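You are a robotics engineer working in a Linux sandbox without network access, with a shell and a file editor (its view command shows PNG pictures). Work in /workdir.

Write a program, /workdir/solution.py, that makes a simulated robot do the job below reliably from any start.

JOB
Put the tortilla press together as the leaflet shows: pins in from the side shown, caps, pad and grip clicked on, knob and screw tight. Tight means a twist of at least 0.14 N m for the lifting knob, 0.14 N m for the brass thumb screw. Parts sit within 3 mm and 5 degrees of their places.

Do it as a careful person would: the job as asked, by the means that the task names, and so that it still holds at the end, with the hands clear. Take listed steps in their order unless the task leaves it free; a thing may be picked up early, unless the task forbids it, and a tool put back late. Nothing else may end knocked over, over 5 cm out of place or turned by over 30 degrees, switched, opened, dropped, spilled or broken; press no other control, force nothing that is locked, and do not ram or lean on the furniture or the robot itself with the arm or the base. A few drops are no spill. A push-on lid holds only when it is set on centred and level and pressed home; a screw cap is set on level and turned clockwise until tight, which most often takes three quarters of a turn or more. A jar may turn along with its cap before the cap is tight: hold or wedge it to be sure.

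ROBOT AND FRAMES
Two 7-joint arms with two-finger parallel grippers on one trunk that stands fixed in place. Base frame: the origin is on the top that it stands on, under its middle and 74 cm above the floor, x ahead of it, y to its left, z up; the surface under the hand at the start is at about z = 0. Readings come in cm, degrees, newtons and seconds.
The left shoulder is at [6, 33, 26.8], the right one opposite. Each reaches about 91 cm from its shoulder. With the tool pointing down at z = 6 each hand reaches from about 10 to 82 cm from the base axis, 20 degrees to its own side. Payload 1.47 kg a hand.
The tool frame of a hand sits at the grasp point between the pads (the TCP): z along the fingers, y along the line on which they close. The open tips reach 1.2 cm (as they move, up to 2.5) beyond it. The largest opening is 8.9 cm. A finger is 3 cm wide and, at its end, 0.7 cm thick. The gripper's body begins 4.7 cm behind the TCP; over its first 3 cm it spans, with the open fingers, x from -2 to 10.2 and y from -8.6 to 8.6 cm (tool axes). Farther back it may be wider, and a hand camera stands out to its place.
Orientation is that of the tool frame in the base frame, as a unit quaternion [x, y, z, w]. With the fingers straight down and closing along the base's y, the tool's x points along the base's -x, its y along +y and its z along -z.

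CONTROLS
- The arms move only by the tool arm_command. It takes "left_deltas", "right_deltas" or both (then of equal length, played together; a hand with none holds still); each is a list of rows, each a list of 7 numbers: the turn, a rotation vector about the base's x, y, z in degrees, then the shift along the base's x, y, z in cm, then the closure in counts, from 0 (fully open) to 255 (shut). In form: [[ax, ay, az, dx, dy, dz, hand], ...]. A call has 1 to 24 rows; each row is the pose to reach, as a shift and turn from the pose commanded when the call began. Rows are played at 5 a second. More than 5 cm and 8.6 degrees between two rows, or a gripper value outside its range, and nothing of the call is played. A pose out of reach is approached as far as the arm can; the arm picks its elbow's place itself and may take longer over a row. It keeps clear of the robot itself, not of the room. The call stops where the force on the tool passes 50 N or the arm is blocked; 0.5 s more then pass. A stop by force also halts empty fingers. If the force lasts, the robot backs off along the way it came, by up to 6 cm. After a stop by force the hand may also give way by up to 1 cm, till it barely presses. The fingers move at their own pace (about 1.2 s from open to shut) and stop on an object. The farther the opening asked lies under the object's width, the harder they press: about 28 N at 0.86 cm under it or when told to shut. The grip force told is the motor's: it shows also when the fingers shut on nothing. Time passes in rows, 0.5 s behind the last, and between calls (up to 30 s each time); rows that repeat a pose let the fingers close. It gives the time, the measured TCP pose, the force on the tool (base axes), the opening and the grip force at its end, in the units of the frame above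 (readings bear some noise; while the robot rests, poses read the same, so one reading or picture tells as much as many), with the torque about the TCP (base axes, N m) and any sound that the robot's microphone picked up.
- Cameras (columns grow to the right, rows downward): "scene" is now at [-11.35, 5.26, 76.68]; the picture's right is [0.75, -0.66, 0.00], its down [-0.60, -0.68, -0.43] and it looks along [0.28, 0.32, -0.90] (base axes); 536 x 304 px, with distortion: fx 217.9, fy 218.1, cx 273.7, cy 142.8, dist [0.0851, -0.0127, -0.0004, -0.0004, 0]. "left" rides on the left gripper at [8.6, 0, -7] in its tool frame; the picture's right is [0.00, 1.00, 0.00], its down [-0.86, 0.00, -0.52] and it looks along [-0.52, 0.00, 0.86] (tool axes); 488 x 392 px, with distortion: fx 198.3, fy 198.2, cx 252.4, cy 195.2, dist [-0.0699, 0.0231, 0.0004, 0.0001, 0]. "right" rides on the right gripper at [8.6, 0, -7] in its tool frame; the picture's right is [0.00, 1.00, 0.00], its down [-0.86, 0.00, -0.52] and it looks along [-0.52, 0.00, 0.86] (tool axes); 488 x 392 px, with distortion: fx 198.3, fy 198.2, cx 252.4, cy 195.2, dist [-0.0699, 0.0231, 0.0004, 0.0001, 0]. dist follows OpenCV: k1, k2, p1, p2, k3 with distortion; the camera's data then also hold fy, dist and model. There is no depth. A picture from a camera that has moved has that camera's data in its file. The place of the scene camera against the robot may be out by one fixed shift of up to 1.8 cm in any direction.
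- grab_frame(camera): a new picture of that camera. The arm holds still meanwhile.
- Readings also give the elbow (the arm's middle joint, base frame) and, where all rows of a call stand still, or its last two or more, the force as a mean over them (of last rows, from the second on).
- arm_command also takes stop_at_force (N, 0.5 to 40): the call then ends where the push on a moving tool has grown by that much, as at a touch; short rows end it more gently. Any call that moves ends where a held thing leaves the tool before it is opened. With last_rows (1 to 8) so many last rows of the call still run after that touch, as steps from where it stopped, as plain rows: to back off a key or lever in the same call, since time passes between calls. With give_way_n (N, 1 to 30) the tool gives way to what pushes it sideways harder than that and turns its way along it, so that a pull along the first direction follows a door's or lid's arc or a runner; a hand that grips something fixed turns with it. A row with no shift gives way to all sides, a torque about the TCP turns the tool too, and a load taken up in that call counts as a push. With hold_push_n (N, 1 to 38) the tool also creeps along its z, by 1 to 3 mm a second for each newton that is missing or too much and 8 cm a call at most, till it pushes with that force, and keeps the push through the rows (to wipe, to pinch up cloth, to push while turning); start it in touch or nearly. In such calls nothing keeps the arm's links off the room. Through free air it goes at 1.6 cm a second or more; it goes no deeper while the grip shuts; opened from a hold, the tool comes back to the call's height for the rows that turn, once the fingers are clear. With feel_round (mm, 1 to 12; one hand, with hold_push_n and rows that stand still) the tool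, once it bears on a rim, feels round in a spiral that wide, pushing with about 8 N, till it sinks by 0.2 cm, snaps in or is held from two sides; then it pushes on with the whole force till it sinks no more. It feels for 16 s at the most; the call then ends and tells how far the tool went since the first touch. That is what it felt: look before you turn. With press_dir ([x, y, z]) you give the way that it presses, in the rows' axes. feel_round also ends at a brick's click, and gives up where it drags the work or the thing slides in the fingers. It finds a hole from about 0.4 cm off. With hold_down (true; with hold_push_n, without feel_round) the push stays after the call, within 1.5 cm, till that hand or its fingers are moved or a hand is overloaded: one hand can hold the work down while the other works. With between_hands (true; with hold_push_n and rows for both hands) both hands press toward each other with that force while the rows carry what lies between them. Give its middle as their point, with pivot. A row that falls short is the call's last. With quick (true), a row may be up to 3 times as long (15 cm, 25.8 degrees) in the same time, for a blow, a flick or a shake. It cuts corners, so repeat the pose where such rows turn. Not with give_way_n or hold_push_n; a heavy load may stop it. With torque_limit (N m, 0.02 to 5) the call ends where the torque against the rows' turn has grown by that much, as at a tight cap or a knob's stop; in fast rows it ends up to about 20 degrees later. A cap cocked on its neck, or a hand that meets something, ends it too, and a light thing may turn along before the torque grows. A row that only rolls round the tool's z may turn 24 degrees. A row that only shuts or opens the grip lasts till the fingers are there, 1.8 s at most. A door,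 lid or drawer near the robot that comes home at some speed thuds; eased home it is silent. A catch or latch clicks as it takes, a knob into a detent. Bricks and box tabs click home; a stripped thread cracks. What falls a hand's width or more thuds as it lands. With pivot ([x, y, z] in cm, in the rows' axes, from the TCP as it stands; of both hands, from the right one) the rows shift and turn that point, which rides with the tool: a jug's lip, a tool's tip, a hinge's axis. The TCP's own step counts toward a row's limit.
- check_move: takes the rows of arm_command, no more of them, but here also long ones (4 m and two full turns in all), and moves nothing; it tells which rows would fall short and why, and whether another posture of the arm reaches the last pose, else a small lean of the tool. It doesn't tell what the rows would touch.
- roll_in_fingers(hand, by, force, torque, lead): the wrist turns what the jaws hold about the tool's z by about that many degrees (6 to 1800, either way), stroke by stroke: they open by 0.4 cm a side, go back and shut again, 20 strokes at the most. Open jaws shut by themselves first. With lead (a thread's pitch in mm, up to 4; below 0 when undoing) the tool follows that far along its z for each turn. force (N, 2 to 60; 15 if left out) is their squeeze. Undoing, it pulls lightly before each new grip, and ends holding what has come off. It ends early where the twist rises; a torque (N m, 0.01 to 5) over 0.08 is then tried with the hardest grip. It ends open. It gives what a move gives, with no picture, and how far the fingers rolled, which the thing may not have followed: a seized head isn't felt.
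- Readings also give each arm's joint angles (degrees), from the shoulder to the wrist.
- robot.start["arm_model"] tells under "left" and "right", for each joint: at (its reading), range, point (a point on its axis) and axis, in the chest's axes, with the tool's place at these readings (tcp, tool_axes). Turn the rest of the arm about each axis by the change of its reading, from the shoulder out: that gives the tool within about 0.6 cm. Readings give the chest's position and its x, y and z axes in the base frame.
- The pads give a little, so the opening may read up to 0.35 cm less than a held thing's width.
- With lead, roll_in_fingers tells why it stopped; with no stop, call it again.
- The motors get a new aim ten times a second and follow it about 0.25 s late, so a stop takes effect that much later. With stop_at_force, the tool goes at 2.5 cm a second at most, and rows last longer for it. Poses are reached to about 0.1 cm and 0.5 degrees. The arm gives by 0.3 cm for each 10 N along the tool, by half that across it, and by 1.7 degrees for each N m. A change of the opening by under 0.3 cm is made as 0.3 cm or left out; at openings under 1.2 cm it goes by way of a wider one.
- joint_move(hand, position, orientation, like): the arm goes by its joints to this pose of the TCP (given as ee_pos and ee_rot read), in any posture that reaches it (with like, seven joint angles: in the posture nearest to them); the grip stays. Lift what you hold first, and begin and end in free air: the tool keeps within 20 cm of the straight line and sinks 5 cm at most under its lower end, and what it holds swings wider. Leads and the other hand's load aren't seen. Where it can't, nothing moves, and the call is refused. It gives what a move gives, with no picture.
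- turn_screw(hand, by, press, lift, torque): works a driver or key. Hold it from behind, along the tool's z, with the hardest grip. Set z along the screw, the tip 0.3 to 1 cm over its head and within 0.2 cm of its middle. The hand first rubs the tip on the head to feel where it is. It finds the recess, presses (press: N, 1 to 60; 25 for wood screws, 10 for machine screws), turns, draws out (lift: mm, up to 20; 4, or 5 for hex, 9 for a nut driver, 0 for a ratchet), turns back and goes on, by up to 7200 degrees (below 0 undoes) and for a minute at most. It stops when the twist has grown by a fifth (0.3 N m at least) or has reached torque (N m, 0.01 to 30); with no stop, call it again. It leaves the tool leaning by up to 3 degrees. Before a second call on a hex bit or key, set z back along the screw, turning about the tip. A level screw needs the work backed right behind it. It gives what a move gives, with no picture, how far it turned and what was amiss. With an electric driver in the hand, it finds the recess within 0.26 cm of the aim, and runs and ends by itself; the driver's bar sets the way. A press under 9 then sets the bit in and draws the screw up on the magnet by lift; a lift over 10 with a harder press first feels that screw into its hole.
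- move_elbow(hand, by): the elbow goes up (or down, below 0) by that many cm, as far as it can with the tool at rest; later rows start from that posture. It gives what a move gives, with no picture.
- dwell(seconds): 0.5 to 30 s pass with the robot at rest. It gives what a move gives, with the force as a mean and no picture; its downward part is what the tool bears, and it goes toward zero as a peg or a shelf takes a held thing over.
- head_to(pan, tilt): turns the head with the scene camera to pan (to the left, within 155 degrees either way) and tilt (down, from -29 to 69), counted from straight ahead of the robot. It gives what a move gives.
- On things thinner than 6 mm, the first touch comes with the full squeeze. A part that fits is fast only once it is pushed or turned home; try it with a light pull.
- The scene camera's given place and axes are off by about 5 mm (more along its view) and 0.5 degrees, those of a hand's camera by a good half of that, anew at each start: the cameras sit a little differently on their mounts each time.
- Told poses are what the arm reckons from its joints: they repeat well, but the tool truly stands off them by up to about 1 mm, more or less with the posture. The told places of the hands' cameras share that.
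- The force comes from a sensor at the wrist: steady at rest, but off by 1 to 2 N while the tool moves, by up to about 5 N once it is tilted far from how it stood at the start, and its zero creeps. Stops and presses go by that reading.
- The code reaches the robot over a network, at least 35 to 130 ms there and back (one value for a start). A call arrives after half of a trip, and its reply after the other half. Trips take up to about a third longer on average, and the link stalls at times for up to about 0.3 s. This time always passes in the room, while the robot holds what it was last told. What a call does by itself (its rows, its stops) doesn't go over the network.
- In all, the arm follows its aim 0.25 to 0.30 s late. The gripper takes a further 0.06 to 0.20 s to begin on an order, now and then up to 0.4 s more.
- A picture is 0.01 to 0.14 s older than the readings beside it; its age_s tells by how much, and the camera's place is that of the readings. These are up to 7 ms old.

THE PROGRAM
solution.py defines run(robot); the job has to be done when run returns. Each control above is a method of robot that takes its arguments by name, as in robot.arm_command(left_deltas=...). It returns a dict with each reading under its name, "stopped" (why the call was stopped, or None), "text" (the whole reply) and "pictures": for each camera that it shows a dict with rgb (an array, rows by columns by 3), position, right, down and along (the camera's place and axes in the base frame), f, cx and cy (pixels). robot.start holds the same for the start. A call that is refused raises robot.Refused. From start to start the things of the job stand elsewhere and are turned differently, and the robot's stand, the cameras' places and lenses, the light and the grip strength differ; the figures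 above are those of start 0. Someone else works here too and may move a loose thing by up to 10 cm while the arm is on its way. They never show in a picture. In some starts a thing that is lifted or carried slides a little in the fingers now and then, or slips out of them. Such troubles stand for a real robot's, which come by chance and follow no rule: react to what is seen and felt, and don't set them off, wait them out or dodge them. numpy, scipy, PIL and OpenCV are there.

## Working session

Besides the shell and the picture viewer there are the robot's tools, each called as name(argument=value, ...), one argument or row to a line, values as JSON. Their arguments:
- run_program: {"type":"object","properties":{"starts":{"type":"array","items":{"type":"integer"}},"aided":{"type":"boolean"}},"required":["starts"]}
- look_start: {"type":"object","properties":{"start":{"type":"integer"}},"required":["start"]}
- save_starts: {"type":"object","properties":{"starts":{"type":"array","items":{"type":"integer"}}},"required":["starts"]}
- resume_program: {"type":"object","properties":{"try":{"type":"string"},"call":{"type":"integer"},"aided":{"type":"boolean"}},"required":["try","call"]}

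Start 0 reads:
clock: 0.0
left_ee_pos: [44.14, 46.46, 25.74]
left_ee_rot: [-0.002, 1.0, 0.0, 0.0]
left_force: [0.0, 0.0, 0.0]
left_moment: [0.0, 0.0, 0.0]
left_finger_gap: 8.88
left_gripper_force: 0.0
left_joint angles: [-76.7, -22.4, 50.4, 125.6, 18.2, 70.1, 145.3]
left_elbow: [8.08, 24.18, 55.19]
right_ee_pos: [39.06, 2.94, 32.04]
right_ee_rot: [0.0, 1.0, 0.0, 0.0]
right_force: [0.0, 0.0, 0.0]
right_moment: [0.0, 0.0, 0.0]
right_finger_gap: 8.88
right_gripper_force: 0.0
right_joint angles: [42.9, 1.7, 4.6, 99.8, -0.1, 78.5, -132.5]
right_elbow: [10.2, -28.49, 55.9]
chest position: [0.0, 0.01, 26.79]
chest axes: [[1.0, 0.0004, 0.0], [-0.0004, 1.0, 0.0], [0.0, 0.0, 1.0]]
head pan, tilt: [48.5, 64.7]
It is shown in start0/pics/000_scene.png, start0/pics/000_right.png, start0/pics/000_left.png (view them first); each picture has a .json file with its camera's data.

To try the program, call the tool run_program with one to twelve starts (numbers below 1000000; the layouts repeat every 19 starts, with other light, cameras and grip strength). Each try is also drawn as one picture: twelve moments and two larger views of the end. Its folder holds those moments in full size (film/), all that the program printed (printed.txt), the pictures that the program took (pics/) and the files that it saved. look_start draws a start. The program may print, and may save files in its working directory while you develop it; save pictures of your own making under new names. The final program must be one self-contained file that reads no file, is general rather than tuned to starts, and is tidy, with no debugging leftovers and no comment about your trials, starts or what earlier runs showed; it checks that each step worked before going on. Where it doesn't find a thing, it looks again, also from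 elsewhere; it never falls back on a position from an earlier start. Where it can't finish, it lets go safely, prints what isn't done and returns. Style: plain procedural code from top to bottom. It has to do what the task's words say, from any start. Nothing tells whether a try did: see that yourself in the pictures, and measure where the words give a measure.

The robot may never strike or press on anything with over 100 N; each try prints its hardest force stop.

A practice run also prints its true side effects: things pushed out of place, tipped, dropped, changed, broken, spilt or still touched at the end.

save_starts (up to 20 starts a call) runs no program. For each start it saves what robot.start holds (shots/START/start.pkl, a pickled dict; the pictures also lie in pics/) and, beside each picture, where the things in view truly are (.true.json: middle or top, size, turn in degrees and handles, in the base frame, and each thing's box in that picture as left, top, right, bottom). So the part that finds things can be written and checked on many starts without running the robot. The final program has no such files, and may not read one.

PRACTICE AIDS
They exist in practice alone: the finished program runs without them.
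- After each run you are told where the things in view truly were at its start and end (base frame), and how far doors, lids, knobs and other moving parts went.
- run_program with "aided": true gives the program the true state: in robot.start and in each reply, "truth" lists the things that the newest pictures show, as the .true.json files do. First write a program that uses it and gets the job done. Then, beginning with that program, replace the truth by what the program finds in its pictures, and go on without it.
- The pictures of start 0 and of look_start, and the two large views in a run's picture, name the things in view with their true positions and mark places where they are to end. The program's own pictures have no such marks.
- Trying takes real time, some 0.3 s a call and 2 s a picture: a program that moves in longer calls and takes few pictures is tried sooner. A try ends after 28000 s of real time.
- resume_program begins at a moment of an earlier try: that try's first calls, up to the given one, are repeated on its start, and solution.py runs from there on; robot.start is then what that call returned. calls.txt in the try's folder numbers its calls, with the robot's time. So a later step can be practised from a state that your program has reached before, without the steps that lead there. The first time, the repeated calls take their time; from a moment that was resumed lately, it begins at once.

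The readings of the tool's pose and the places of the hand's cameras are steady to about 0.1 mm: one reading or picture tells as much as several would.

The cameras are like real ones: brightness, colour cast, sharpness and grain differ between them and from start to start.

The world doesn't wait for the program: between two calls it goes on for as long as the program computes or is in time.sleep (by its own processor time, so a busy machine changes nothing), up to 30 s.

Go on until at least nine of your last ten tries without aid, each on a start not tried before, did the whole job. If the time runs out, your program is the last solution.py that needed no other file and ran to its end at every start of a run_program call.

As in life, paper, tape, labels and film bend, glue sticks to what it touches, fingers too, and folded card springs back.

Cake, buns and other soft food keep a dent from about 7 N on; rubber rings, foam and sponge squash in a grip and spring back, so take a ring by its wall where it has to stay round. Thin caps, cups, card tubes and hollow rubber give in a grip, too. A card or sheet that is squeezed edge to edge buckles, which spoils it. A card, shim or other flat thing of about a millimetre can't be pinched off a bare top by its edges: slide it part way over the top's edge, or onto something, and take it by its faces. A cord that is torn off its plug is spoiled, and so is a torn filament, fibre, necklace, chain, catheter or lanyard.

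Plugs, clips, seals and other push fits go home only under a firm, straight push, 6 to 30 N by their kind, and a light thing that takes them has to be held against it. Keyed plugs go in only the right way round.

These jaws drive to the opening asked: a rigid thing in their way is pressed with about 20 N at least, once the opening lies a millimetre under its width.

```bash
cd /workdir; ls -laR . | head -60; cat start0/pics/*.json
```

```text
.:
total 16
drwxr-xr-x  4 agent agent 4096 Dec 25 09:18 .
drwxr-xr-x 22 root  root  4096 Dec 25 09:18 ..
drwxr-xr-x  2 agent agent 4096 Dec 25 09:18 pics
drwxr-xr-x  3 agent agent 4096 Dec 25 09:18 start0

./pics:
total 8
drwxr-xr-x 2 agent agent 4096 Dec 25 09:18 .
drwxr-xr-x 4 agent agent 4096 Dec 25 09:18 ..

./start0:
total 12
drwxr-xr-x 3 agent agent 4096 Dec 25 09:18 .
drwxr-xr-x 4 agent agent 4096 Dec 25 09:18 ..
drwxr-xr-x 2 agent agent 4096 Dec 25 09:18 pics

./start0/pics:
total 808
drwxr-xr-x 2 agent agent   4096 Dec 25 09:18 .
drwxr-xr-x 3 agent agent   4096 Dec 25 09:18 ..
-rw-r--r-- 1 agent agent    271 Jan  1  1970 000_left.json
-rw-r--r-- 1 agent agent 286845 Jan  1  1970 000_left.png
-rw-r--r-- 1 agent agent    269 Jan  1  1970 000_right.json
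-rw-r--r-- 1 agent agent 252280 Jan  1  1970 000_right.png
-rw-r--r-- 1 agent agent    275 Jan  1  1970 000_scene.json
-rw-r--r-- 1 agent agent 258535 Jan  1  1970 000_scene.png
{"position": [35.45, 46.41, 32.87], "right": [-0.0048, 1.0, -0.0004], "down": [0.8564, 0.0044, 0.5163], "along": [0.5163, 0.0021, -0.8564], "f": 198.3, "cx": 252.4, "cy": 195.2, "fy": 198.2, "dist": [-0.0699, 0.0231, 0.0004, 0.0001, 0], "model": "radial", "age_s": 0.132}{"position": [30.48, 2.98, 39.12], "right": [-0.002, 1.0, -0.0007], "down": [0.8561, 0.0022, 0.5168], "along": [0.5168, 0.0003, -0.8561], "f": 198.3, "cx": 252.4, "cy": 195.2, "fy": 198.2, "dist": [-0.0699, 0.0231, 0.0004, 0.0001, 0], "model": "radial", "age_s": 0.115}{"position": [-11.35, 5.26, 76.68], "right": [0.7494, -0.6621, 0.0], "down": [-0.5988, -0.6778, -0.4266], "along": [0.2825, 0.3197, -0.9044], "f": 217.9, "cx": 273.7, "cy": 142.8, "fy": 218.1, "dist": [0.0851, -0.0127, -0.0004, -0.0004, 0], "model": "radial", "age_s": 0.135}
```

View /workdir/start0/pics/000_scene.png

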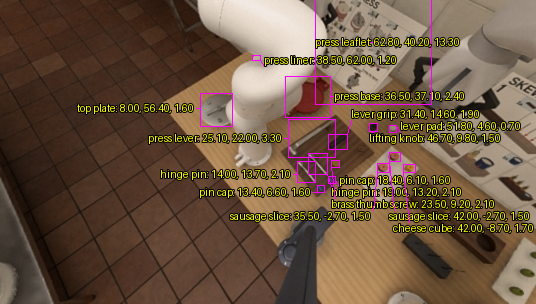

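View /workdir/start0/pics/000_right.png

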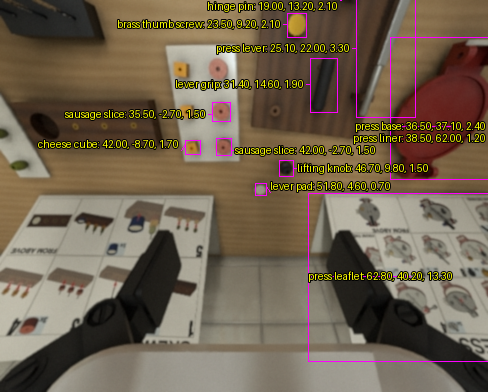

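View /workdir/start0/pics/000_left.png

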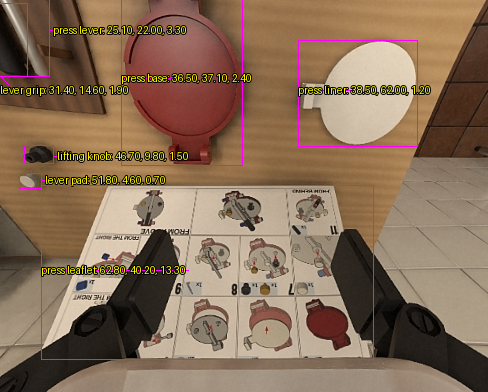

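save_starts(
  starts=[0,1,2,3,4,5,6,7,8,9,10,11,12,13,14,15,16,17,18],
)

```text
shots/0: start.pkl, pics/000_scene.true.json, pics/000_right.true.json, pics/000_left.true.json
shots/1: start.pkl, pics/000_scene.true.json, pics/000_right.true.json, pics/000_left.true.json
shots/2: start.pkl, pics/000_scene.true.json, pics/000_right.true.json, pics/000_left.true.json
shots/3: start.pkl, pics/000_scene.true.json, pics/000_right.true.json, pics/000_left.true.json
shots/4: start.pkl, pics/000_scene.true.json, pics/000_right.true.json, pics/000_left.true.json
shots/5: start.pkl, pics/000_scene.true.json, pics/000_right.true.json, pics/000_left.true.json
shots/6: start.pkl, pics/000_scene.true.json, pics/000_right.true.json, pics/000_left.true.json
shots/7: start.pkl, pics/000_scene.true.json, pics/000_right.true.json, pics/000_left.true.json
shots/8: start.pkl, pics/000_scene.true.json, pics/000_right.true.json, pics/000_left.true.json
shots/9: start.pkl, pics/000_scene.true.json, pics/000_right.true.json, pics/000_left.true.json
shots/10: start.pkl, pics/000_scene.true.json, pics/000_right.true.json, pics/000_left.true.json
shots/11: start.pkl, pics/000_scene.true.json, pics/000_right.true.json, pics/000_left.true.json
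shots/12: start.pkl, pics/000_scene.true.json, pics/000_right.true.json, pics/000_left.true.json
shots/13: start.pkl, pics/000_scene.true.json, pics/000_right.true.json, pics/000_left.true.json
shots/14: start.pkl, pics/000_scene.true.json, pics/000_right.true.json, pics/000_left.true.json
shots/15: start.pkl, pics/000_scene.true.json, pics/000_right.true.json, pics/000_left.true.json
shots/16: start.pkl, pics/000_scene.true.json, pics/000_right.true.json, pics/000_left.true.json
shots/17: start.pkl, pics/000_scene.true.json, pics/000_right.true.json, pics/000_left.true.json
shots/18: start.pkl, pics/000_scene.true.json, pics/000_right.true.json, pics/000_left.true.json
```

```bash
cd /workdir; nproc; free -g; python3 -V; pip list 2>/dev/null | head -50
```

```text
2
               total        used        free      shared  buff/cache   available
Mem:               3           0           3           0           0           3
Swap:              0           0           0
Python 3.13.15
```

```bash
cd /workdir; ls -R shots/0; cat shots/0/pics/000_scene.true.json; echo; cat shots/0/pics/000_left.true.json; echo; python3 -c "
import pickle
s=pickle.load(open('shots/0/start.pkl','rb'))
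for k,v in s.items():
    if k=='pictures':
        for c,p in v.items(): print(c,{a:(b.shape if hasattr(b,'shape') and a=='rgb' else b) for a,b in p.items()})
    else: print(k,':',v)
import numpy,scipy,cv2,PIL
print(numpy.__version__,scipy.__version__,cv2.__version__,PIL.__version__)
"; python3 -c "import matplotlib" ; python3 -c "import torch"; python3 -c "import sklearn"; python3 -c "import numba"; which gcc g++ cc
```

```text
shots/0:
pics
start.pkl

shots/0/pics:
000_left.json
000_left.png
000_left.true.json
000_right.json
000_right.png
000_right.true.json
000_scene.json
000_scene.png
000_scene.true.json
{"time_s": 0.0, "things": [{"name": "press base", "centre": [36.5, 37.1, 2.4], "size": [15.6, 22.8, 4.8], "yaw": -92.0, "tilt": 0, "foot_top_z": [0.0, 4.8], "box": [285, 76, 330, 117]}, {"name": "press liner", "centre": [38.5, 62.0, 1.2], "size": [17.0, 14.0, 2.4], "yaw": -91.0, "tilt": 0, "foot_top_z": [0.0, 2.4], "box": [252, 55, 260, 60]}, {"name": "top plate", "centre": [8.0, 56.4, 1.6], "size": [15.6, 18.6, 3.1], "yaw": -99.0, "tilt": 1, "foot_top_z": [-0.2, 3.3], "box": [200, 93, 232, 126]}, {"name": "press lever", "centre": [25.1, 22.0, 3.3], "size": [3.6, 5.1, 20.8], "yaw": -96.0, "tilt": 90, "foot_top_z": [0.8, 5.9], "box": [288, 119, 335, 157]}, {"name": "hinge pin", "centre": [14.0, 13.7, 2.1], "size": [1.6, 1.6, 9.1], "yaw": 174.0, "tilt": 90, "foot_top_z": [1.1, 3.1], "box": [297, 161, 315, 182]}, {"name": "hinge pin", "centre": [19.0, 13.2, 2.1], "size": [1.6, 1.6, 9.1], "yaw": 174.0, "tilt": 90, "foot_top_z": [1.1, 3.1], "box": [308, 153, 327, 174]}, {"name": "pin cap", "centre": [13.4, 6.6, 1.6], "size": [1.6, 1.6, 1.8], "yaw": 174.0, "tilt": 90, "foot_top_z": [0.7, 2.5], "box": [317, 185, 324, 192]}, {"name": "pin cap", "centre": [18.4, 6.1, 1.6],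 "size": [1.6, 1.6, 1.8], "yaw": 174.0, "tilt": 90, "foot_top_z": [0.7, 2.5], "box": [328, 176, 335, 183]}, {"name": "lever pad", "centre": [51.8, 4.6, 0.7], "size": [2.4, 2.4, 1.4], "yaw": -106.0, "tilt": 0, "foot_top_z": [0.0, 1.4], "box": [389, 125, 396, 132]}, {"name": "lifting knob", "centre": [46.7, 9.8, 1.5], "size": [2.8, 2.8, 2.9], "yaw": -9.0, "tilt": 180, "foot_top_z": [0.0, 2.9], "box": [369, 123, 377, 131]}, {"name": "brass thumb screw", "centre": [23.5, 9.2, 2.1], "size": [2.5, 2.5, 2.6], "yaw": 122.0, "tilt": 0, "foot_top_z": [0.8, 3.4], "box": [331, 160, 339, 167]}, {"name": "lever grip", "centre": [31.4, 14.6, 1.9], "size": [2.2, 2.2, 7.8], "yaw": -96.0, "tilt": 90, "foot_top_z": [0.6, 3.1], "box": [328, 134, 347, 149]}, {"name": "press leaflet", "centre": [62.8, 40.2, 13.3], "size": [42.0, 19.3, 26.5], "yaw": -90.0, "tilt": 0, "foot_top_z": [0.0, 26.5], "box": [315, -25, 431, 104]}, {"name": "sausage slice", "centre": [42.0, -2.7, 1.5], "size": [3.0, 3.0, 1.6], "yaw": -82.0, "tilt": 0, "foot_top_z": [0.7, 2.3], "box": [389, 152, 400, 161]}, {"name": "sausage slice", "centre": [35.5, -2.7, 1.5], "size": [3.0, 3.0, 1.6], "yaw": -90.0, "tilt": 0, "foot_top_z": [0.7, 2.3], "box": [377, 163, 389, 172]}, {"name": "cheese cube", "centre": [42.0, -8.7, 1.7], "size": [2.0, 2.0, 2.0], "yaw": -82.0, "tilt": 0, "foot_top_z": [0.7, 2.7], "box": [403, 164, 415, 172]}]}
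{"time_s": 0.0, "things": [{"name": "press base", "centre": [36.5, 37.1, 2.4], "size": [15.6, 22.8, 4.8], "yaw": -92.0, "tilt": 0, "foot_top_z": [0.0, 4.8], "box": [121, -8, 242, 165]}, {"name": "press liner", "centre": [38.5, 62.0, 1.2], "size": [17.0, 14.0, 2.4], "yaw": -91.0, "tilt": 0, "foot_top_z": [0.0, 2.4], "box": [298, 40, 417, 146]}, {"name": "top plate", "centre": [8.0, 56.4, 1.6], "size": [15.6, 18.6, 3.1], "yaw": -99.0, "tilt": 1, "foot_top_z": [-0.2, 3.3]}, {"name": "press lever", "centre": [25.1, 22.0, 3.3], "size": [3.6, 5.1, 20.8], "yaw": -96.0, "tilt": 90, "foot_top_z": [0.8, 5.9], "box": [-14, -18, 49, 76]}, {"name": "hinge pin", "centre": [14.0, 13.7, 2.1], "size": [1.6, 1.6, 9.1], "yaw": 174.0, "tilt": 90, "foot_top_z": [1.1, 3.1]}, {"name": "hinge pin", "centre": [19.0, 13.2, 2.1], "size": [1.6, 1.6, 9.1], "yaw": 174.0, "tilt": 90, "foot_top_z": [1.1, 3.1]}, {"name": "pin cap", "centre": [13.4, 6.6, 1.6], "size": [1.6, 1.6, 1.8], "yaw": 174.0, "tilt": 90, "foot_top_z": [0.7, 2.5]}, {"name": "pin cap", "centre": [18.4, 6.1, 1.6], "size": [1.6, 1.6, 1.8], "yaw": 174.0, "tilt": 90, "foot_top_z": [0.7, 2.5]}, {"name": "lever pad", "centre": [51.8, 4.6, 0.7], "size": [2.4, 2.4, 1.4], "yaw": -106.0, "tilt": 0, "foot_top_z": [0.0, 1.4], "box": [19, 173, 41, 188]}, {"name": "lifting knob", "centre": [46.7, 9.8, 1.5], "size": [2.8, 2.8, 2.9], "yaw": -9.0, "tilt": 180, "foot_top_z": [0.0, 2.9], "box": [24, 145, 53, 163]}, {"name": "brass thumb screw", "centre": [23.5, 9.2, 2.1], "size": [2.5, 2.5, 2.6], "yaw": 122.0, "tilt": 0, "foot_top_z": [0.8, 3.4]}, {"name": "lever grip", "centre": [31.4, 14.6, 1.9], "size": [2.2, 2.2, 7.8], "yaw": -96.0, "tilt": 90, "foot_top_z": [0.6, 3.1], "box": [-10, 3, 27, 76]}, {"name": "press leaflet", "centre": [62.8, 40.2, 13.3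], "size": [42.0, 19.3, 26.5], "yaw": -90.0, "tilt": 0, "foot_top_z": [0.0, 26.5], "box": [41, 185, 373, 359]}, {"name": "sausage slice", "centre": [42.0, -2.7, 1.5], "size": [3.0, 3.0, 1.6], "yaw": -82.0, "tilt": 0, "foot_top_z": [0.7, 2.3]}, {"name": "sausage slice", "centre": [35.5, -2.7, 1.5], "size": [3.0, 3.0, 1.6], "yaw": -90.0, "tilt": 0, "foot_top_z": [0.7, 2.3]}, {"name": "cheese cube", "centre": [42.0, -8.7, 1.7], "size": [2.0, 2.0, 2.0], "yaw": -82.0, "tilt": 0, "foot_top_z": [0.7, 2.7]}]}
stopped : None
text : clock: 0.0
left_ee_pos: [44.14, 46.46, 25.74]
left_ee_rot: [-0.002, 1.0, 0.0, 0.0]
left_force: [0.0, 0.0, 0.0]
left_moment: [0.0, 0.0, 0.0]
left_finger_gap: 8.88
left_gripper_force: 0.0
left_joint angles: [-76.7, -22.4, 50.4, 125.6, 18.2, 70.1, 145.3]
left_elbow: [8.08, 24.18, 55.19]
right_ee_pos: [39.06, 2.94, 32.04]
right_ee_rot: [0.0, 1.0, 0.0, 0.0]
right_force: [0.0, 0.0, 0.0]
right_moment: [0.0, 0.0, 0.0]
right_finger_gap: 8.88
right_gripper_force: 0.0
right_joint angles: [42.9, 1.7, 4.6, 99.8, -0.1, 78.5, -132.5]
right_elbow: [10.2, -28.49, 55.9]
chest position: [0.0, 0.01, 26.79]
chest axes: [[1.0, 0.0004, 0.0], [-0.0004, 1.0, 0.0], [0.0, 0.0, 1.0]]
head pan, tilt: [48.5, 64.7]
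clock : 0.0
left_ee_pos : [44.14, 46.46, 25.74]
left_ee_rot : [-0.002, 1.0, 0.0, 0.0]
left_force : [0.0, 0.0, 0.0]
left_moment : [0.0, 0.0, 0.0]
left_finger_gap : 8.88
left_gripper_force : 0.0
left_joint angles : [-76.7, -22.4, 50.4, 125.6, 18.2, 70.1, 145.3]
left_elbow : [8.08, 24.18, 55.19]
right_ee_pos : [39.06, 2.94, 32.04]
right_ee_rot : [0.0, 1.0, 0.0, 0.0]
right_force : [0.0, 0.0, 0.0]
right_moment : [0.0, 0.0, 0.0]
right_finger_gap : 8.88
right_gripper_force : 0.0
right_joint angles : [42.9, 1.7, 4.6, 99.8, -0.1, 78.5, -132.5]
right_elbow : [10.2, -28.49, 55.9]
chest position : [0.0, 0.01, 26.79]
chest axes : [[1.0, 0.0004, 0.0], [-0.0004, 1.0, 0.0], [0.0, 0.0, 1.0]]
head pan, tilt : [48.5, 64.7]
scene {'position': array([-11.35,   5.26,  76.68]), 'right': array([ 0.7494, -0.6621,  0.    ]), 'down': array([-0.5988, -0.6778, -0.4266]), 'along': array([ 0.2825,  0.3197, -0.9044]), 'f': 217.9, 'cx': 273.7, 'cy': 142.8, 'fy': 218.1, 'dist': array([ 0.0851, -0.0127, -0.0004, -0.0004,  0.    ]), 'model': 'radial', 'age_s': 0.135, 'rgb': (304, 536, 3)}
right {'position': array([30.48,  2.98, 39.12]), 'right': array([-2.e-03,  1.e+00, -7.e-04]), 'down': array([0.8561, 0.0022, 0.5168]), 'along': array([ 5.168e-01,  3.000e-04, -8.561e-01]), 'f': 198.3, 'cx': 252.4, 'cy': 195.2, 'fy': 198.2, 'dist': array([-0.0699,  0.0231,  0.0004,  0.0001,  0.    ]), 'model': 'radial', 'age_s': 0.115, 'rgb': (392, 488, 3)}
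left {'position': array([35.45, 46.41, 32.87]), 'right': array([-4.8e-03,  1.0e+00, -4.0e-04]), 'down': array([0.8564, 0.0044, 0.5163]), 'along': array([ 0.5163,  0.0021, -0.8564]), 'f': 198.3, 'cx': 252.4, 'cy': 195.2, 'fy': 198.2, 'dist': array([-0.0699,  0.0231,  0.0004,  0.0001,  0.    ]), 'model': 'radial', 'age_s': 0.132, 'rgb': (392, 488, 3)}
arm_model : {'left': {'at': [-76.72, -22.4, 50.4, 125.57, 18.16, 70.14, 145.27], 'range': [[-175.0, 175.0], [-116.0, 118.0], [-175.0, 175.0], [-3.0, 181.0], [-175.0, 175.0], [-95.0, 178.0], [-175.0, 175.0]], 'point': [[6.0, 33.0, 0.0], [6.0, 33.0, 0.0], [3.44, 22.13, 27.09], [8.08, 24.21, 28.37], [37.93, 42.1, 23.64], [37.93, 42.1, 23.64], [44.15, 46.45, 13.93]], 'axis': [[0.0, 0.0, -1.0], [-0.9733, 0.2297, 0.0], [0.0875, 0.3709, -0.9245], [-0.4567, 0.8397, 0.2936], [-0.771, -0.5383, 0.3403], [-0.5723, 0.82, 0.0006], [0.0007, -0.0002, 1.0]], 'slides': [False, False, False, False, False, False, False], 'tcp': [44.14, 46.46, -1.05], 'tool_axes': [[-1.0, -0.0031, 0.0007], [-0.0031, 1.0, 0.0002], [-0.0007, 0.0002, -1.0]]}, 'right': {'at': [42.89, 1.71, 4.59, 99.76, -0.15, 78.54, -132.51], 'range': [[-175.0, 175.0], [-116.0, 118.0], [-175.0, 175.0], [-3.0, 181.0], [-175.0, 175.0], [-95.0, 178.0], [-175.0, 175.0]], 'point': [[6.0, -33.0, 0.0], [6.0, -33.0, 0.0], [6.64, -32.4, 29.29], [10.19, -28.54, 29.13], [33.92, -2.66, 29.92], [33.92, -2.66, 29.92], [39.05, 2.94, 20.22]], 'axis': [[0.0, 0.0, 1.0], [-0.6806, 0.7327, 0.0], [0.0219, 0.0204, 0.9996], [-0.737, 0.6759, 0.0024], [0.662, 0.7226, -0.1988], [-0.7374, 0.6755, -0.0001], [0.0, -0.0001, -1.0]], 'slides': [False, False, False, False, False, False, False], 'tcp': [39.05, 2.94, 5.24], 'tool_axes': [[-1.0, -0.0003, 0.0], [-0.0003, 1.0, -0.0001], [0.0, -0.0001, -1.0]]}}
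2.3.5 1.16.1 4.12.0 12.3.0Traceback (most recent call last):
  File "<string>", line 1, in <module>
    import matplotlib
ModuleNotFoundError: No module named 'matplotlib'
Traceback (most recent call last):
  File "<string>", line 1, in <module>
    import torch
ModuleNotFoundError: No module named 'torch'
Traceback (most recent call last):
  File "<string>", line 1, in <module>
    import sklearn
ModuleNotFoundError: No module named 'sklearn'
Traceback (most recent call last):
  File "<string>", line 1, in <module>
    import numba
ModuleNotFoundError: No module named 'numba'
which: no gcc in (/usr/local/sbin:/usr/local/bin:/usr/sbin:/usr/bin:/sbin:/bin)
which: no g++ in (/usr/local/sbin:/usr/local/bin:/usr/sbin:/usr/bin:/sbin:/bin)
which: no cc in (/usr/local/sbin:/usr/local/bin:/usr/sbin:/usr/bin:/sbin:/bin)
```

```bash
cd /workdir; python3 -c "
import json,pickle
for s in range(19):
    st=pickle.load(open(f'shots/{s}/start.pkl','rb'))
    print('==',s,st['left_ee_pos'],st['right_ee_pos'],st['head pan, tilt'],st['chest position'],st['pictures']['scene']['position'], st['pictures']['left']['f'],st['pictures']['left']['rgb'].shape)
    d={}
    for c in ['scene','left','right']:
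        for t in json.load(open(f'shots/{s}/pics/000_{c}.true.json'))['things']:
            d[(t['name'],tuple(t['centre']))]=t
    for k,t in d.items():
        print('  ',t['name'],t['centre'],t['size'],t['yaw'],t['tilt'],t['foot_top_z'])
" > all_true.txt; head -120 all_true.txt
```

```text
== 0 [44.14, 46.46, 25.74] [39.06, 2.94, 32.04] [48.5, 64.7] [0.0, 0.01, 26.79] [-11.35   5.26  76.68] 198.3 (392, 488, 3)
   press base [36.5, 37.1, 2.4] [15.6, 22.8, 4.8] -92.0 0 [0.0, 4.8]
   press liner [38.5, 62.0, 1.2] [17.0, 14.0, 2.4] -91.0 0 [0.0, 2.4]
   top plate [8.0, 56.4, 1.6] [15.6, 18.6, 3.1] -99.0 1 [-0.2, 3.3]
   press lever [25.1, 22.0, 3.3] [3.6, 5.1, 20.8] -96.0 90 [0.8, 5.9]
   hinge pin [14.0, 13.7, 2.1] [1.6, 1.6, 9.1] 174.0 90 [1.1, 3.1]
   hinge pin [19.0, 13.2, 2.1] [1.6, 1.6, 9.1] 174.0 90 [1.1, 3.1]
   pin cap [13.4, 6.6, 1.6] [1.6, 1.6, 1.8] 174.0 90 [0.7, 2.5]
   pin cap [18.4, 6.1, 1.6] [1.6, 1.6, 1.8] 174.0 90 [0.7, 2.5]
   lever pad [51.8, 4.6, 0.7] [2.4, 2.4, 1.4] -106.0 0 [0.0, 1.4]
   lifting knob [46.7, 9.8, 1.5] [2.8, 2.8, 2.9] -9.0 180 [0.0, 2.9]
   brass thumb screw [23.5, 9.2, 2.1] [2.5, 2.5, 2.6] 122.0 0 [0.8, 3.4]
   lever grip [31.4, 14.6, 1.9] [2.2, 2.2, 7.8] -96.0 90 [0.6, 3.1]
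   press leaflet [62.8, 40.2, 13.3] [42.0, 19.3, 26.5] -90.0 0 [0.0, 26.5]
   sausage slice [42.0, -2.7, 1.5] [3.0, 3.0, 1.6] -82.0 0 [0.7, 2.3]
   sausage slice [35.5, -2.7, 1.5] [3.0, 3.0, 1.6] -90.0 0 [0.7, 2.3]
   cheese cube [42.0, -8.7, 1.7] [2.0, 2.0, 2.0] -82.0 0 [0.7, 2.7]
== 1 [43.04, 39.9, 26.86] [46.14, 2.65, 33.65] [34.4, 60.8] [-0.0, 0.01, 26.79] [-9.71  4.31 77.18] 198.3 (392, 488, 3)
   press base [30.2, 26.7, 2.4] [15.6, 22.8, 4.8] -85.0 0 [0.0, 4.8]
   press liner [40.3, 49.4, 1.2] [17.0, 14.0, 2.4] -92.0 0 [0.0, 2.4]
   top plate [19.4, 47.5, 1.6] [15.6, 18.6, 3.1] 9.0 1 [0.0, 3.3]
   press lever [28.8, 10.9, 3.3] [3.6, 5.1, 20.8] -93.0 90 [0.8, 5.9]
   hinge pin [18.1, 2.2, 2.1] [1.6, 1.6, 9.1] 177.0 90 [1.1, 3.1]
   hinge pin [23.1, 1.9, 2.1] [1.6, 1.6, 9.1] 177.0 90 [1.1, 3.1]
   pin cap [17.7, -4.9, 1.6] [1.6, 1.6, 1.8] 177.0 90 [0.7, 2.5]
   pin cap [22.7, -5.2, 1.6] [1.6, 1.6, 1.8] 177.0 90 [0.7, 2.5]
   lever pad [47.5, 19.0, 0.7] [2.4, 2.4, 1.4] -90.0 0 [0.0, 1.4]
   lifting knob [48.2, -0.8, 1.5] [2.8, 2.8, 2.9] 64.0 0 [0.0, 2.9]
   brass thumb screw [28.3, -4.5, 2.1] [2.5, 2.5, 2.6] 139.0 0 [0.8, 3.4]
   lever grip [35.3, 3.8, 1.9] [2.2, 2.2, 7.8] -93.0 90 [0.6, 3.1]
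   press leaflet [62.8, 25.3, 13.3] [42.0, 19.3, 26.5] -91.0 0 [0.0, 26.5]
   rubber pad [23.8, 50.5, 0.1] [13.0, 13.0, 0.2] -85.0 0 [0.0, 0.2]
   sausage slice [42.0, -12.7, 1.5] [3.0, 3.0, 1.6] -82.0 0 [0.7, 2.3]
   parts board [29.6, 3.3, 2.6] [21.0, 28.0, 5.2] -93.0 0 [0.0, 5.2]
== 2 [38.95, 50.89, 28.26] [38.97, 3.71, 32.24] [26.6, 58.3] [0.02, 0.0, 26.79] [-8.86  3.57 77.52] 198.3 (392, 488, 3)
   press base [27.3, 28.8, 2.4] [15.6, 22.8, 4.8] 102.0 0 [0.0, 4.8]
   press liner [39.7, 51.9, 1.2] [17.0, 14.0, 2.4] -97.0 0 [0.0, 2.4]
   top plate [15.4, 52.4, 1.6] [15.6, 18.6, 3.1] 141.0 0 [0.0, 3.1]
   press lever [36.3, 12.0, 3.3] [3.6, 5.1, 20.8] -89.0 90 [0.8, 5.9]
   hinge pin [26.2, 2.6, 2.1] [1.6, 1.6, 9.1] -179.0 90 [1.1, 3.1]
   hinge pin [31.2, 2.6, 2.1] [1.6, 1.6, 9.1] -179.0 90 [1.1, 3.1]
   pin cap [26.4, -4.5, 1.6] [1.6, 1.6, 1.8] -179.0 90 [0.7, 2.5]
   pin cap [31.4, -4.4, 1.6] [1.6, 1.6, 1.8] -179.0 90 [0.7, 2.5]
   lever pad [52.4, -10.4, 0.7] [2.4, 2.4, 1.4] 86.0 0 [0.0, 1.4]
   lifting knob [19.1, 8.4, 1.5] [2.8, 2.8, 2.9] 16.0 0 [0.0, 2.9]
   brass thumb screw [45.0, 28.5, 1.3] [2.5, 2.5, 2.6] -1.0 0 [0.0, 2.6]
   lever grip [43.3, 5.5, 1.9] [2.2, 2.2, 7.8] -89.0 90 [0.6, 3.1]
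   parts board [37.6, 4.6, 2.6] [21.0, 28.0, 5.2] -89.0 0 [0.0, 5.2]
   rubber pad [21.9, 47.9, 0.1] [13.0, 13.0, 0.2] -80.0 0 [0.0, 0.2]
   sausage slice [42.0, -12.7, 1.5] [3.0, 3.0, 1.6] -82.0 0 [0.7, 2.3]
   sausage slice [35.5, -12.7, 1.5] [3.0, 3.0, 1.6] -90.0 0 [0.7, 2.3]
== 3 [41.17, 49.19, 31.31] [38.82, 5.24, 33.33] [38.7, 59.9] [-0.0, -0.01, 26.8] [-9.95  4.85 77.31] 198.3 (392, 488, 3)
   press base [31.9, 35.1, 2.4] [15.6, 22.8, 4.8] -92.0 0 [0.0, 4.8]
   press liner [36.9, 62.3, 1.2] [17.0, 14.0, 2.4] -12.0 0 [0.0, 2.4]
   top plate [8.8, 59.1, 1.6] [15.6, 18.6, 3.1] 180.0 2 [-0.3, 3.5]
   press lever [35.2, 21.0, 3.3] [3.6, 5.1, 20.8] -93.0 90 [0.8, 5.9]
   hinge pin [24.6, 12.1, 2.1] [1.6, 1.6, 9.1] 178.0 90 [1.1, 3.1]
   hinge pin [29.6, 11.9, 2.1] [1.6, 1.6, 9.1] 178.0 90 [1.1, 3.1]
   pin cap [24.4, 5.0, 1.6] [1.6, 1.6, 1.8] 177.0 90 [0.7, 2.5]
   pin cap [29.4, 4.8, 1.6] [1.6, 1.6, 1.8] 177.0 90 [0.7, 2.5]
   lever pad [13.6, 4.2, 0.7] [2.4, 2.4, 1.4] -77.0 0 [0.0, 1.4]
   lifting knob [48.3, 28.8, 1.5] [2.8, 2.8, 2.9] 11.0 0 [0.0, 2.9]
   brass thumb screw [16.2, 12.5, 1.3] [2.5, 2.5, 2.6] 133.0 0 [0.0, 2.6]
   lever grip [41.8, 14.0, 1.9] [2.2, 2.2, 7.8] -93.0 90 [0.6, 3.1]
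   sausage slice [42.0, -2.7, 1.5] [3.0, 3.0, 1.6] -82.0 0 [0.7, 2.3]
   sausage slice [35.5, -2.7, 1.5] [3.0, 3.0, 1.6] -90.0 0 [0.7, 2.3]
   press leaflet [63.4, 37.5, 13.3] [42.0, 19.3, 26.5] -90.0 0 [0.0, 26.5]
   parts board [36.1, 13.4, 2.6] [21.0, 28.0, 5.2] -93.0 0 [0.0, 5.2]
== 4 [39.69, 53.45, 35.97] [46.29, -0.67, 25.86] [25.7, 61.3] [-0.01, 0.01, 26.79] [-9.2   3.26 77.12] 198.3 (392, 488, 3)
   press base [37.0, 27.6, 2.4] [15.6, 22.8, 4.8] 74.0 0 [0.0, 4.8]
   press liner [45.0, 50.4, 1.2] [17.0, 14.0, 2.4] 90.0 0 [0.0, 2.4]
   top plate [23.3, 52.1, 1.6] [15.6, 18.6, 3.1] 134.0 1 [-0.1, 3.4]
   press lever [31.7, 11.8, 3.3] [3.6, 5.1, 20.8] -92.0 90 [0.8, 5.9]
   hinge pin [21.2, 2.9, 2.1] [1.6, 1.6, 9.1] 178.0 90 [1.1, 3.1]
   hinge pin [26.2, 2.7, 2.1] [1.6, 1.6, 9.1] 178.0 90 [1.1, 3.1]
   pin cap [21.0, -4.2, 1.6] [1.6, 1.6, 1.8] 178.0 90 [0.7, 2.5]
   pin cap [26.0, -4.4, 1.6] [1.6, 1.6, 1.8] 178.0 90 [0.7, 2.5]
   lever pad [36.4, -4.2, 1.5] [2.4, 2.4, 1.4] -50.0 0 [0.8, 2.2]
   lifting knob [12.1, 0.8, 1.5] [2.8, 2.8, 2.9] -12.0 0 [0.0, 2.9]
   brass thumb screw [51.4, -8.2, 1.3] [2.5, 2.5, 2.6] -174.0 0 [0.0, 2.6]
   lever grip [38.4, 4.9, 1.9] [2.2, 2.2, 7.8] -92.0 90 [0.6, 3.1]
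   sausage slice [42.0, -12.7, 1.5] [3.0, 3.0, 1.6] -82.0 0 [0.7, 2.3]
   parts board [32.7, 4.3, 2.6] [21.0, 28.0, 5.2] -92.0 0 [0.0, 5.2]
   sausage slice [35.5, -12.7, 1.5] [3.0, 3.0, 1.6] -90.0 0 [0.7, 2.3]
   cheese cube [42.0, -18.7, 1.7] [2.0, 2.0, 2.0] -82.0 0 [0.7, 2.7]
== 5 [37.36, 49.18, 33.47] [46.11, 2.9, 29.04] [54.2, 57.6] [-0.0, 0.0, 26.81] [-11.27   6.55  77.62] 198.3 (392, 488, 3)
   press base [35.5, 47.5, 2.4] [15.6, 22.8, 4.8] 180.0 0 [0.0, 4.8]
   press liner [43.0, 73.4, 1.2] [17.0, 14.0, 2.4] -90.0 0 [0.0, 2.4]
   top plate [10.6, 63.7, 1.6] [15.6, 18.6, 3.1] -65.0 0 [0.0, 3.1]
   press lever [34.6, 30.4, 3.3] [3.6, 5.1, 20.8] -87.0 90 [0.8, 5.9]
   hinge pin [24.9, 20.6, 2.1] [1.6, 1.6, 9.1] -177.0 90 [1.1, 3.1]
   hinge pin [29.9, 20.8, 2.1] [1.6, 1.6, 9.1] -177.0 90 [1.1, 3.1]
   pin cap [25.4, 13.5, 1.6] [1.6, 1.6, 1.8] -177.0 90 [0.7, 2.5]
   pin cap [30.4, 13.8, 1.6] [1.6, 1.6, 1.8] -177.0 90 [0.7, 2.5]
   lever pad [22.7, 44.9, 0.7] [2.4, 2.4, 1.4] 9.0 0 [0.0, 1.4]
   lifting knob [35.8, 18.8, 2.3] [2.8, 2.8, 2.9] 94.0 0 [0.8, 3.7]
   brass thumb screw [52.0, 16.9, 1.3] [2.5, 2.5, 2.6] -136.0 0 [0.0, 2.6]
   lever grip [41.9, 24.2, 1.9] [2.2, 2.2, 7.8] -87.0 90 [0.6, 3.1]
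   cheese cube [42.0, 1.3, 1.7] [2.0, 2.0, 2.0] -82.0 0 [0.7, 2.7]
   sausage slice [42.0, 7.3, 1.5] [3.0, 3.0, 1.6] -82.0 0 [0.7, 2.3]
   cheese cube [35.5, 1.3, 1.7] [2.0, 2.0, 2.0] -90.0 0 [0.7, 2.7]
   sausage slice [35.5, 7.3, 1.5] [3.0, 3.0, 1.6] -90.0 0 [0.7, 2.3]
== 6 [36.27, 45.05, 31.89] [46.07, 3.8, 25.18] [56.8, 62.1] [0.0, 0.01, 26.8] [-11.94   6.21  77.01] 198.3 (392, 488, 3)
   press base [34.6, 30.3, 2.4] [15.6, 22.8, 4.8] -93.0 0 [0.0, 4.8]
   press liner [41.2, 53.5, 1.2] [17.0, 14.0, 2.4] 20.0 0 [0.0, 2.4]
   top plate [13.1, 52.6, 1.6] [15.6, 18.6, 3.1] -100.0 1 [-0.2, 3.3]
   press lever [35.3, 11.7, 3.3] [3.6, 5.1, 20.8] -88.0 90 [0.8, 5.9]
   hinge pin [25.4, 2.0, 2.1] [1.6, 1.6, 9.1] -178.0 90 [1.1, 3.1]
   hinge pin [30.4, 2.2, 2.1] [1.6, 1.6, 9.1] -178.0 90 [1.1, 3.1]
   pin cap [25.7, -5.1, 1.6] [1.6, 1.6, 1.8] -178.0 90 [0.7, 2.5]
   pin cap [30.7, -4.9, 1.6] [1.6, 1.6, 1.8] -178.0 90 [0.7, 2.5]
   lever pad [49.3, 18.1, 0.7] [2.4, 2.4, 1.4] 160.0 180 [0.0, 1.4]
   lifting knob [13.1, 10.5, 1.5] [2.8, 2.8, 2.9] -124.0 0 [0.0, 2.9]
   brass thumb screw [34.8, 3.8, 2.1] [2.5, 2.5, 2.6] -4.0 0 [0.8, 3.4]
   lever grip [42.5, 5.2, 1.9] [2.2, 2.2, 7.8] -88.0 90 [0.6, 3.1]
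   parts board [36.8, 4.2, 2.6] [21.0, 28.0, 5.2] -88.0 0 [0.0, 5.2]
   sausage slice [42.0, -12.7, 1.5] [3.0, 3.0, 1.6] -82.0 0 [0.7, 2.3]
   sausage slice [35.5, -12.7, 1.5] [3.0, 3.0, 1.6] -90.0 0 [0.7, 2.3]
   press leaflet [63.0, 26.6, 13.3] [42.0, 19.3, 26.5] -90.0 0 [0.0, 26.5]
== 7 [41.43, 47.51, 25.19] [38.47, 7.39, 35.8] [52.5, 56.4] [-0.01, 0.01, 26.79] [-10.98   6.54  77.79] 198.3 (392, 488, 3)
```

look_start(
  start=1,
)

```text
clock: 0.0
left_ee_pos: [43.04, 39.9, 26.86]
left_ee_rot: [-0.001, 1.0, -0.001, 0.001]
left_force: [0.0, 0.0, 0.0]
left_moment: [0.0, 0.0, 0.0]
left_finger_gap: 8.9
left_gripper_force: 0.0
left_joint angles: [-27.8, -20.1, 15.1, 129.6, 5.6, 69.9, 164.5]
left_elbow: [1.9, 29.32, 56.11]
right_ee_pos: [46.14, 2.65, 33.65]
right_ee_rot: [-0.001, 1.0, -0.001, 0.002]
right_force: [0.0, 0.0, 0.0]
right_moment: [0.0, 0.0, 0.0]
right_finger_gap: 8.9
right_gripper_force: 0.1
right_joint angles: [36.1, 11.9, 6.5, 84.6, -1.6, 83.6, -137.5]
right_elbow: [14.68, -26.0, 54.4]
chest position: [-0.0, 0.01, 26.79]
chest axes: [[1.0, 0.0004, 0.0], [-0.0004, 1.0, 0.0], [0.0, 0.0, 1.0]]
head pan, tilt: [34.4, 60.8]
pictures: runs/002_start1/pics/000_scene.png, runs/002_start1/pics/000_right.png, runs/002_start1/pics/000_left.png
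```

```bash
cd /workdir; sed -n 120,400p all_true.txt | grep -v -e sausage -e cheese -e "hinge pin" -e "pin cap" -e "lever grip" -e "press lever"| sed -E 's/\] \[[0-9., ]+\] /] /'
```

```text
== 7 [41.43, 47.51, 25.19] [52.5, 56.4] [-0.01, 0.01, 26.79] [-10.98   6.54  77.79] 198.3 (392, 488, 3)
   press base [35.7, 35.3, 2.4] 87.0 0 [0.0, 4.8]
   press liner [30.6, 64.1, 1.3] -176.0 1 [0.0, 2.6]
   top plate [11.0, 57.2, 1.6] -92.0 1 [-0.2, 3.4]
   lever pad [54.0, 7.8, 0.7] 16.0 0 [0.0, 1.4]
   lifting knob [7.6, 12.0, 1.5] 177.0 0 [0.0, 2.9]
   brass thumb screw [17.0, 22.4, 1.3] -125.0 0 [0.0, 2.6]
   press leaflet [61.4, 40.8, 13.3] -88.0 0 [0.0, 26.5]
   parts board [34.0, 14.0, 2.6] -90.0 0 [0.0, 5.2]
== 8 [40.93, 32.02, 27.6] [45.7, -7.31, 26.24] [-0.01, -0.02, 26.8] [-8.97  2.07 76.93] 198.3 (392, 488, 3)
   press base [22.6, 17.1, 2.4] -108.0 0 [0.0, 4.8]
   press liner [44.6, 38.5, 1.2] -92.0 0 [0.0, 2.4]
   top plate [23.5, 40.9, 1.6] -66.0 1 [-0.1, 3.3]
   lever pad [41.2, 10.2, 0.7] -128.0 0 [0.0, 1.4]
   lifting knob [11.1, -0.4, 1.5] -50.0 0 [0.0, 2.9]
   brass thumb screw [17.3, -19.0, 1.3] 159.0 0 [0.0, 2.6]
   parts board [34.0, -6.0, 2.6] -90.0 0 [0.0, 5.2]
   press leaflet [63.2, 20.2, 13.3] -90.0 0 [0.0, 26.5]
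== 9 [36.99, 12.84, 32.42] [42.32, -18.85, 29.74] [0.02, 0.01, 26.8] [-9.15  2.37 76.86] 198.3 (392, 488, 3)
   press base [33.0, 10.8, 2.4] -94.0 0 [0.0, 4.8]
   press liner [41.4, 30.1, 1.2] -88.0 0 [0.0, 2.4]
   top plate [21.9, 32.3, 1.6] 8.0 0 [0.0, 3.1]
   lever pad [40.1, -25.9, 1.5] -162.0 0 [0.8, 2.2]
   lifting knob [7.7, 6.2, 1.5] -138.0 0 [0.0, 2.9]
   brass thumb screw [37.5, -3.0, 1.3] 48.0 0 [0.0, 2.6]
   parts board [34.0, -16.0, 2.6] -90.0 0 [0.0, 5.2]
== 10 [40.48, 49.67, 32.41] [35.5, 60.0] [0.01, -0.01, 26.81] [-9.7   4.49 77.28] 198.3 (392, 488, 3)
   press base [26.1, 24.6, 2.4] -92.0 0 [0.0, 4.8]
   press liner [43.1, 49.0, 1.2] -89.0 0 [0.0, 2.4]
   top plate [19.9, 48.9, 1.6] -162.0 1 [-0.1, 3.2]
   lever pad [17.9, 5.3, 0.7] -3.0 0 [0.0, 1.4]
   lifting knob [43.6, 24.9, 1.5] -126.0 0 [0.0, 2.9]
   brass thumb screw [51.4, -3.1, 1.3] 124.0 0 [0.0, 2.6]
   parts board [34.0, 4.0, 2.6] -90.0 0 [0.0, 5.2]
   rubber pad [25.7, 54.1, 0.1] -63.0 0 [0.0, 0.2]
== 11 [43.24, 16.51, 26.13] [41.17, -20.97, 28.59] [-0.0, -0.01, 26.8] [-8.67  1.   76.99] 198.3 (392, 488, 3)
   press base [25.5, 18.3, 2.4] -102.0 0 [0.0, 4.8]
   press liner [41.3, 41.6, 1.2] -66.0 0 [0.0, 2.4]
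   top plate [20.8, 39.9, 1.6] 2.0 0 [0.0, 3.1]
   lever pad [50.1, -3.9, 1.5] -179.0 0 [0.8, 2.2]
   lifting knob [20.2, -24.9, 1.5] 137.0 0 [0.0, 2.9]
   brass thumb screw [43.1, -17.4, 1.2] 11.0 90 [-0.6, 3.0]
   press leaflet [63.1, 16.6, 13.3] -90.0 0 [0.0, 26.5]
== 12 [6.89, 73.06, 32.23] [56.0, 58.3] [0.02, 0.0, 26.8] [-11.53   6.61  77.52] 198.3 (392, 488, 3)
   press base [17.2, 59.1, 2.4] 169.0 0 [0.0, 4.8]
   press liner [40.8, 76.3, 1.2] -84.0 0 [0.0, 2.4]
   top plate [18.7, 86.7, 1.6] 110.0 0 [0.0, 3.1]
   lever pad [11.9, 42.7, 0.7] -22.0 0 [0.0, 1.4]
   lifting knob [39.5, 53.5, 1.5] 119.0 0 [0.0, 2.9]
   brass thumb screw [21.9, 18.7, 1.3] 163.0 0 [0.0, 2.6]
   skewer leaflet [63.4, -7.0, 13.3] -90.0 0 [0.0, 26.5]
   skewer stand [37.5, -7.0, 1.5] -90.0 0 [0.0, 3.0]
== 13 [42.37, 43.51, 30.48] [34.6, 64.8] [0.01, -0.01, 26.79] [-10.23   3.99  76.67] 198.3 (392, 488, 3)
   press base [32.2, 28.7, 2.4] -79.0 0 [0.0, 4.8]
   press liner [41.6, 52.1, 1.2] -107.0 0 [0.0, 2.4]
   top plate [15.6, 51.5, 1.6] 91.0 0 [0.0, 3.2]
   lever pad [6.4, -10.7, 0.7] -144.0 0 [0.0, 1.4]
   lifting knob [13.2, 0.0, 1.5] -79.0 0 [0.0, 2.9]
   brass thumb screw [50.5, 7.2, 1.3] -146.0 0 [0.0, 2.6]
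   parts board [34.6, 4.8, 2.6] -91.0 0 [0.0, 5.2]
   press leaflet [63.4, 27.5, 13.3] -90.0 0 [0.0, 26.5]
== 14 [6.83, 73.05, 35.98] [72.7, 65.4] [0.01, -0.0, 26.79] [-13.94   6.6   76.6 ] 198.3 (392, 488, 3)
   press base [20.2, 59.0, 2.4] -74.0 0 [0.0, 4.8]
   press liner [42.7, 83.2, 1.2] -99.0 0 [0.0, 2.4]
   top plate [15.3, 83.5, 1.6] 125.0 0 [0.0, 3.1]
   lever pad [9.1, 18.3, 0.7] -137.0 0 [0.0, 1.4]
   lifting knob [40.4, 66.7, 1.5] 74.0 0 [0.0, 2.9]
   brass thumb screw [16.7, 29.5, 1.3] 176.0 0 [0.0, 2.6]
   skewer leaflet [63.4, -7.0, 13.3] -90.0 0 [0.0, 26.5]
   skewer stand [37.5, -7.0, 1.5] -90.0 0 [0.0, 3.0]
== 15 [38.53, 51.2, 30.82] [31.2, 58.6] [0.01, -0.01, 26.81] [-9.2   4.11 77.48] 198.3 (392, 488, 3)
   press base [29.9, 38.1, 2.4] -90.0 0 [0.0, 4.8]
   press liner [42.4, 63.9, 1.2] 92.0 0 [0.0, 2.4]
   top plate [12.9, 56.8, 1.6] -88.0 1 [-0.2, 3.3]
   lever pad [47.6, 19.4, 0.7] 162.0 0 [0.0, 1.4]
   lifting knob [48.8, 12.7, 1.5] -91.0 0 [0.0, 2.9]
   brass thumb screw [50.6, 1.1, 1.3] -56.0 0 [0.0, 2.6]
   long tasting plate [35.5, -5.5, 0.4] -90.0 0 [0.0, 0.7]
== 16 [41.93, 44.96, 33.8] [43.0, 56.2] [-0.01, -0.01, 26.8] [-9.95  5.65 77.82] 198.3 (392, 488, 3)
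   press base [30.6, 27.9, 2.4] -79.0 0 [0.0, 4.8]
   press liner [31.3, 50.7, 1.3] 178.0 1 [0.0, 2.7]
   top plate [9.0, 49.6, 1.6] -101.0 1 [-0.2, 3.3]
   lever pad [38.5, -2.3, 1.5] 97.0 0 [0.8, 2.2]
   lifting knob [11.4, 16.2, 1.5] 60.0 0 [0.0, 2.9]
   brass thumb screw [43.5, -4.8, 2.1] -160.0 0 [0.8, 3.4]
   press leaflet [60.9, 30.8, 13.3] -89.0 0 [0.0, 26.5]
   parts board [33.7, 4.9, 2.6] -89.0 0 [0.0, 5.2]
== 17 [41.06, 52.38, 35.94] [36.3, 59.8] [0.0, -0.01, 26.8] [-9.73  4.6  77.32] 198.3 (392, 488, 3)
   press base [24.0, 48.0, 2.4] -104.0 0 [0.0, 4.8]
   press liner [42.7, 70.6, 1.2] -97.0 0 [0.0, 2.4]
   top plate [21.3, 73.4, 1.6] 12.0 0 [0.0, 3.1]
   lever pad [14.8, 29.5, 0.7] -68.0 0 [0.0, 1.4]
   lifting knob [7.2, 17.1, 1.5] 71.0 0 [0.0, 2.9]
   brass thumb screw [50.5, 20.7, 0.9] 67.0 57 [-1.1, 2.9]
== 18 [46.9, 40.95, 25.04] [39.01, -3.32, 31.54] [-0.0, -0.01, 26.81] [-9.54  3.57 76.97] 198.3 (392, 488, 3)
   press base [33.9, 28.8, 2.4] -78.0 0 [0.0, 4.8]
   press liner [40.9, 53.5, 1.2] -90.0 0 [0.0, 2.4]
   lever pad [4.5, 6.5, 0.7] 77.0 0 [0.0, 1.4]
   lifting knob [44.7, -3.9, 2.3] 128.0 0 [0.8, 3.7]
   brass thumb screw [17.8, 9.9, 1.3] -14.0 0 [0.0, 2.6]
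   press leaflet [63.4, 27.5, 13.3] -90.0 0 [0.0, 26.5]
   parts board [36.6, 3.5, 2.6] -88.0 0 [0.0, 5.2]
```

View /workdir/runs/002_start1/pics/000_scene.png

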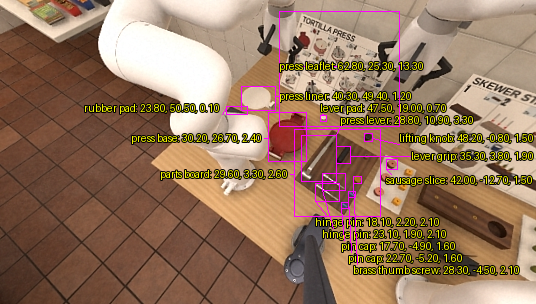

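```bash
cd /workdir; mkdir -p v; python3 -c "
import cv2,numpy as np
ims=[cv2.imread(f'shots/{s}/pics/000_scene.png') for s in range(19)]
for i,im in enumerate(ims): cv2.putText(im,str(i),(5,20),0,0.7,(0,255,255),2)
ims.append(ims[0]*0);ims.append(ims[0]*0)
cv2.imwrite('v/m0.png',np.vstack([np.hstack(ims[i:i+3]) for i in (0,3,6,9)]))
cv2.imwrite('v/m1.png',np.vstack([np.hstack(ims[i:i+3]) for i in (12,15,18)]))
"; grep -v -e sausage -e cheese all_true.txt | awk '{print $1,$2}' | sort | uniq -c | sort -rn | head -30
```

```text
     38 hinge pin
     36 pin cap
     19 press liner
     19 press lever
     19 press base
     19 lifting knob
     19 lever pad
     19 lever grip
     19 brass thumb
     18 top plate
     12 parts board
     10 press leaflet
      3 rubber pad
      2 skewer stand
      2 skewer leaflet
      1 long tasting
      1 == 9
      1 == 8
      1 == 7
      1 == 6
      1 == 5
      1 == 4
      1 == 3
      1 == 2
      1 == 18
      1 == 17
      1 == 16
      1 == 15
      1 == 14
      1 == 13
```

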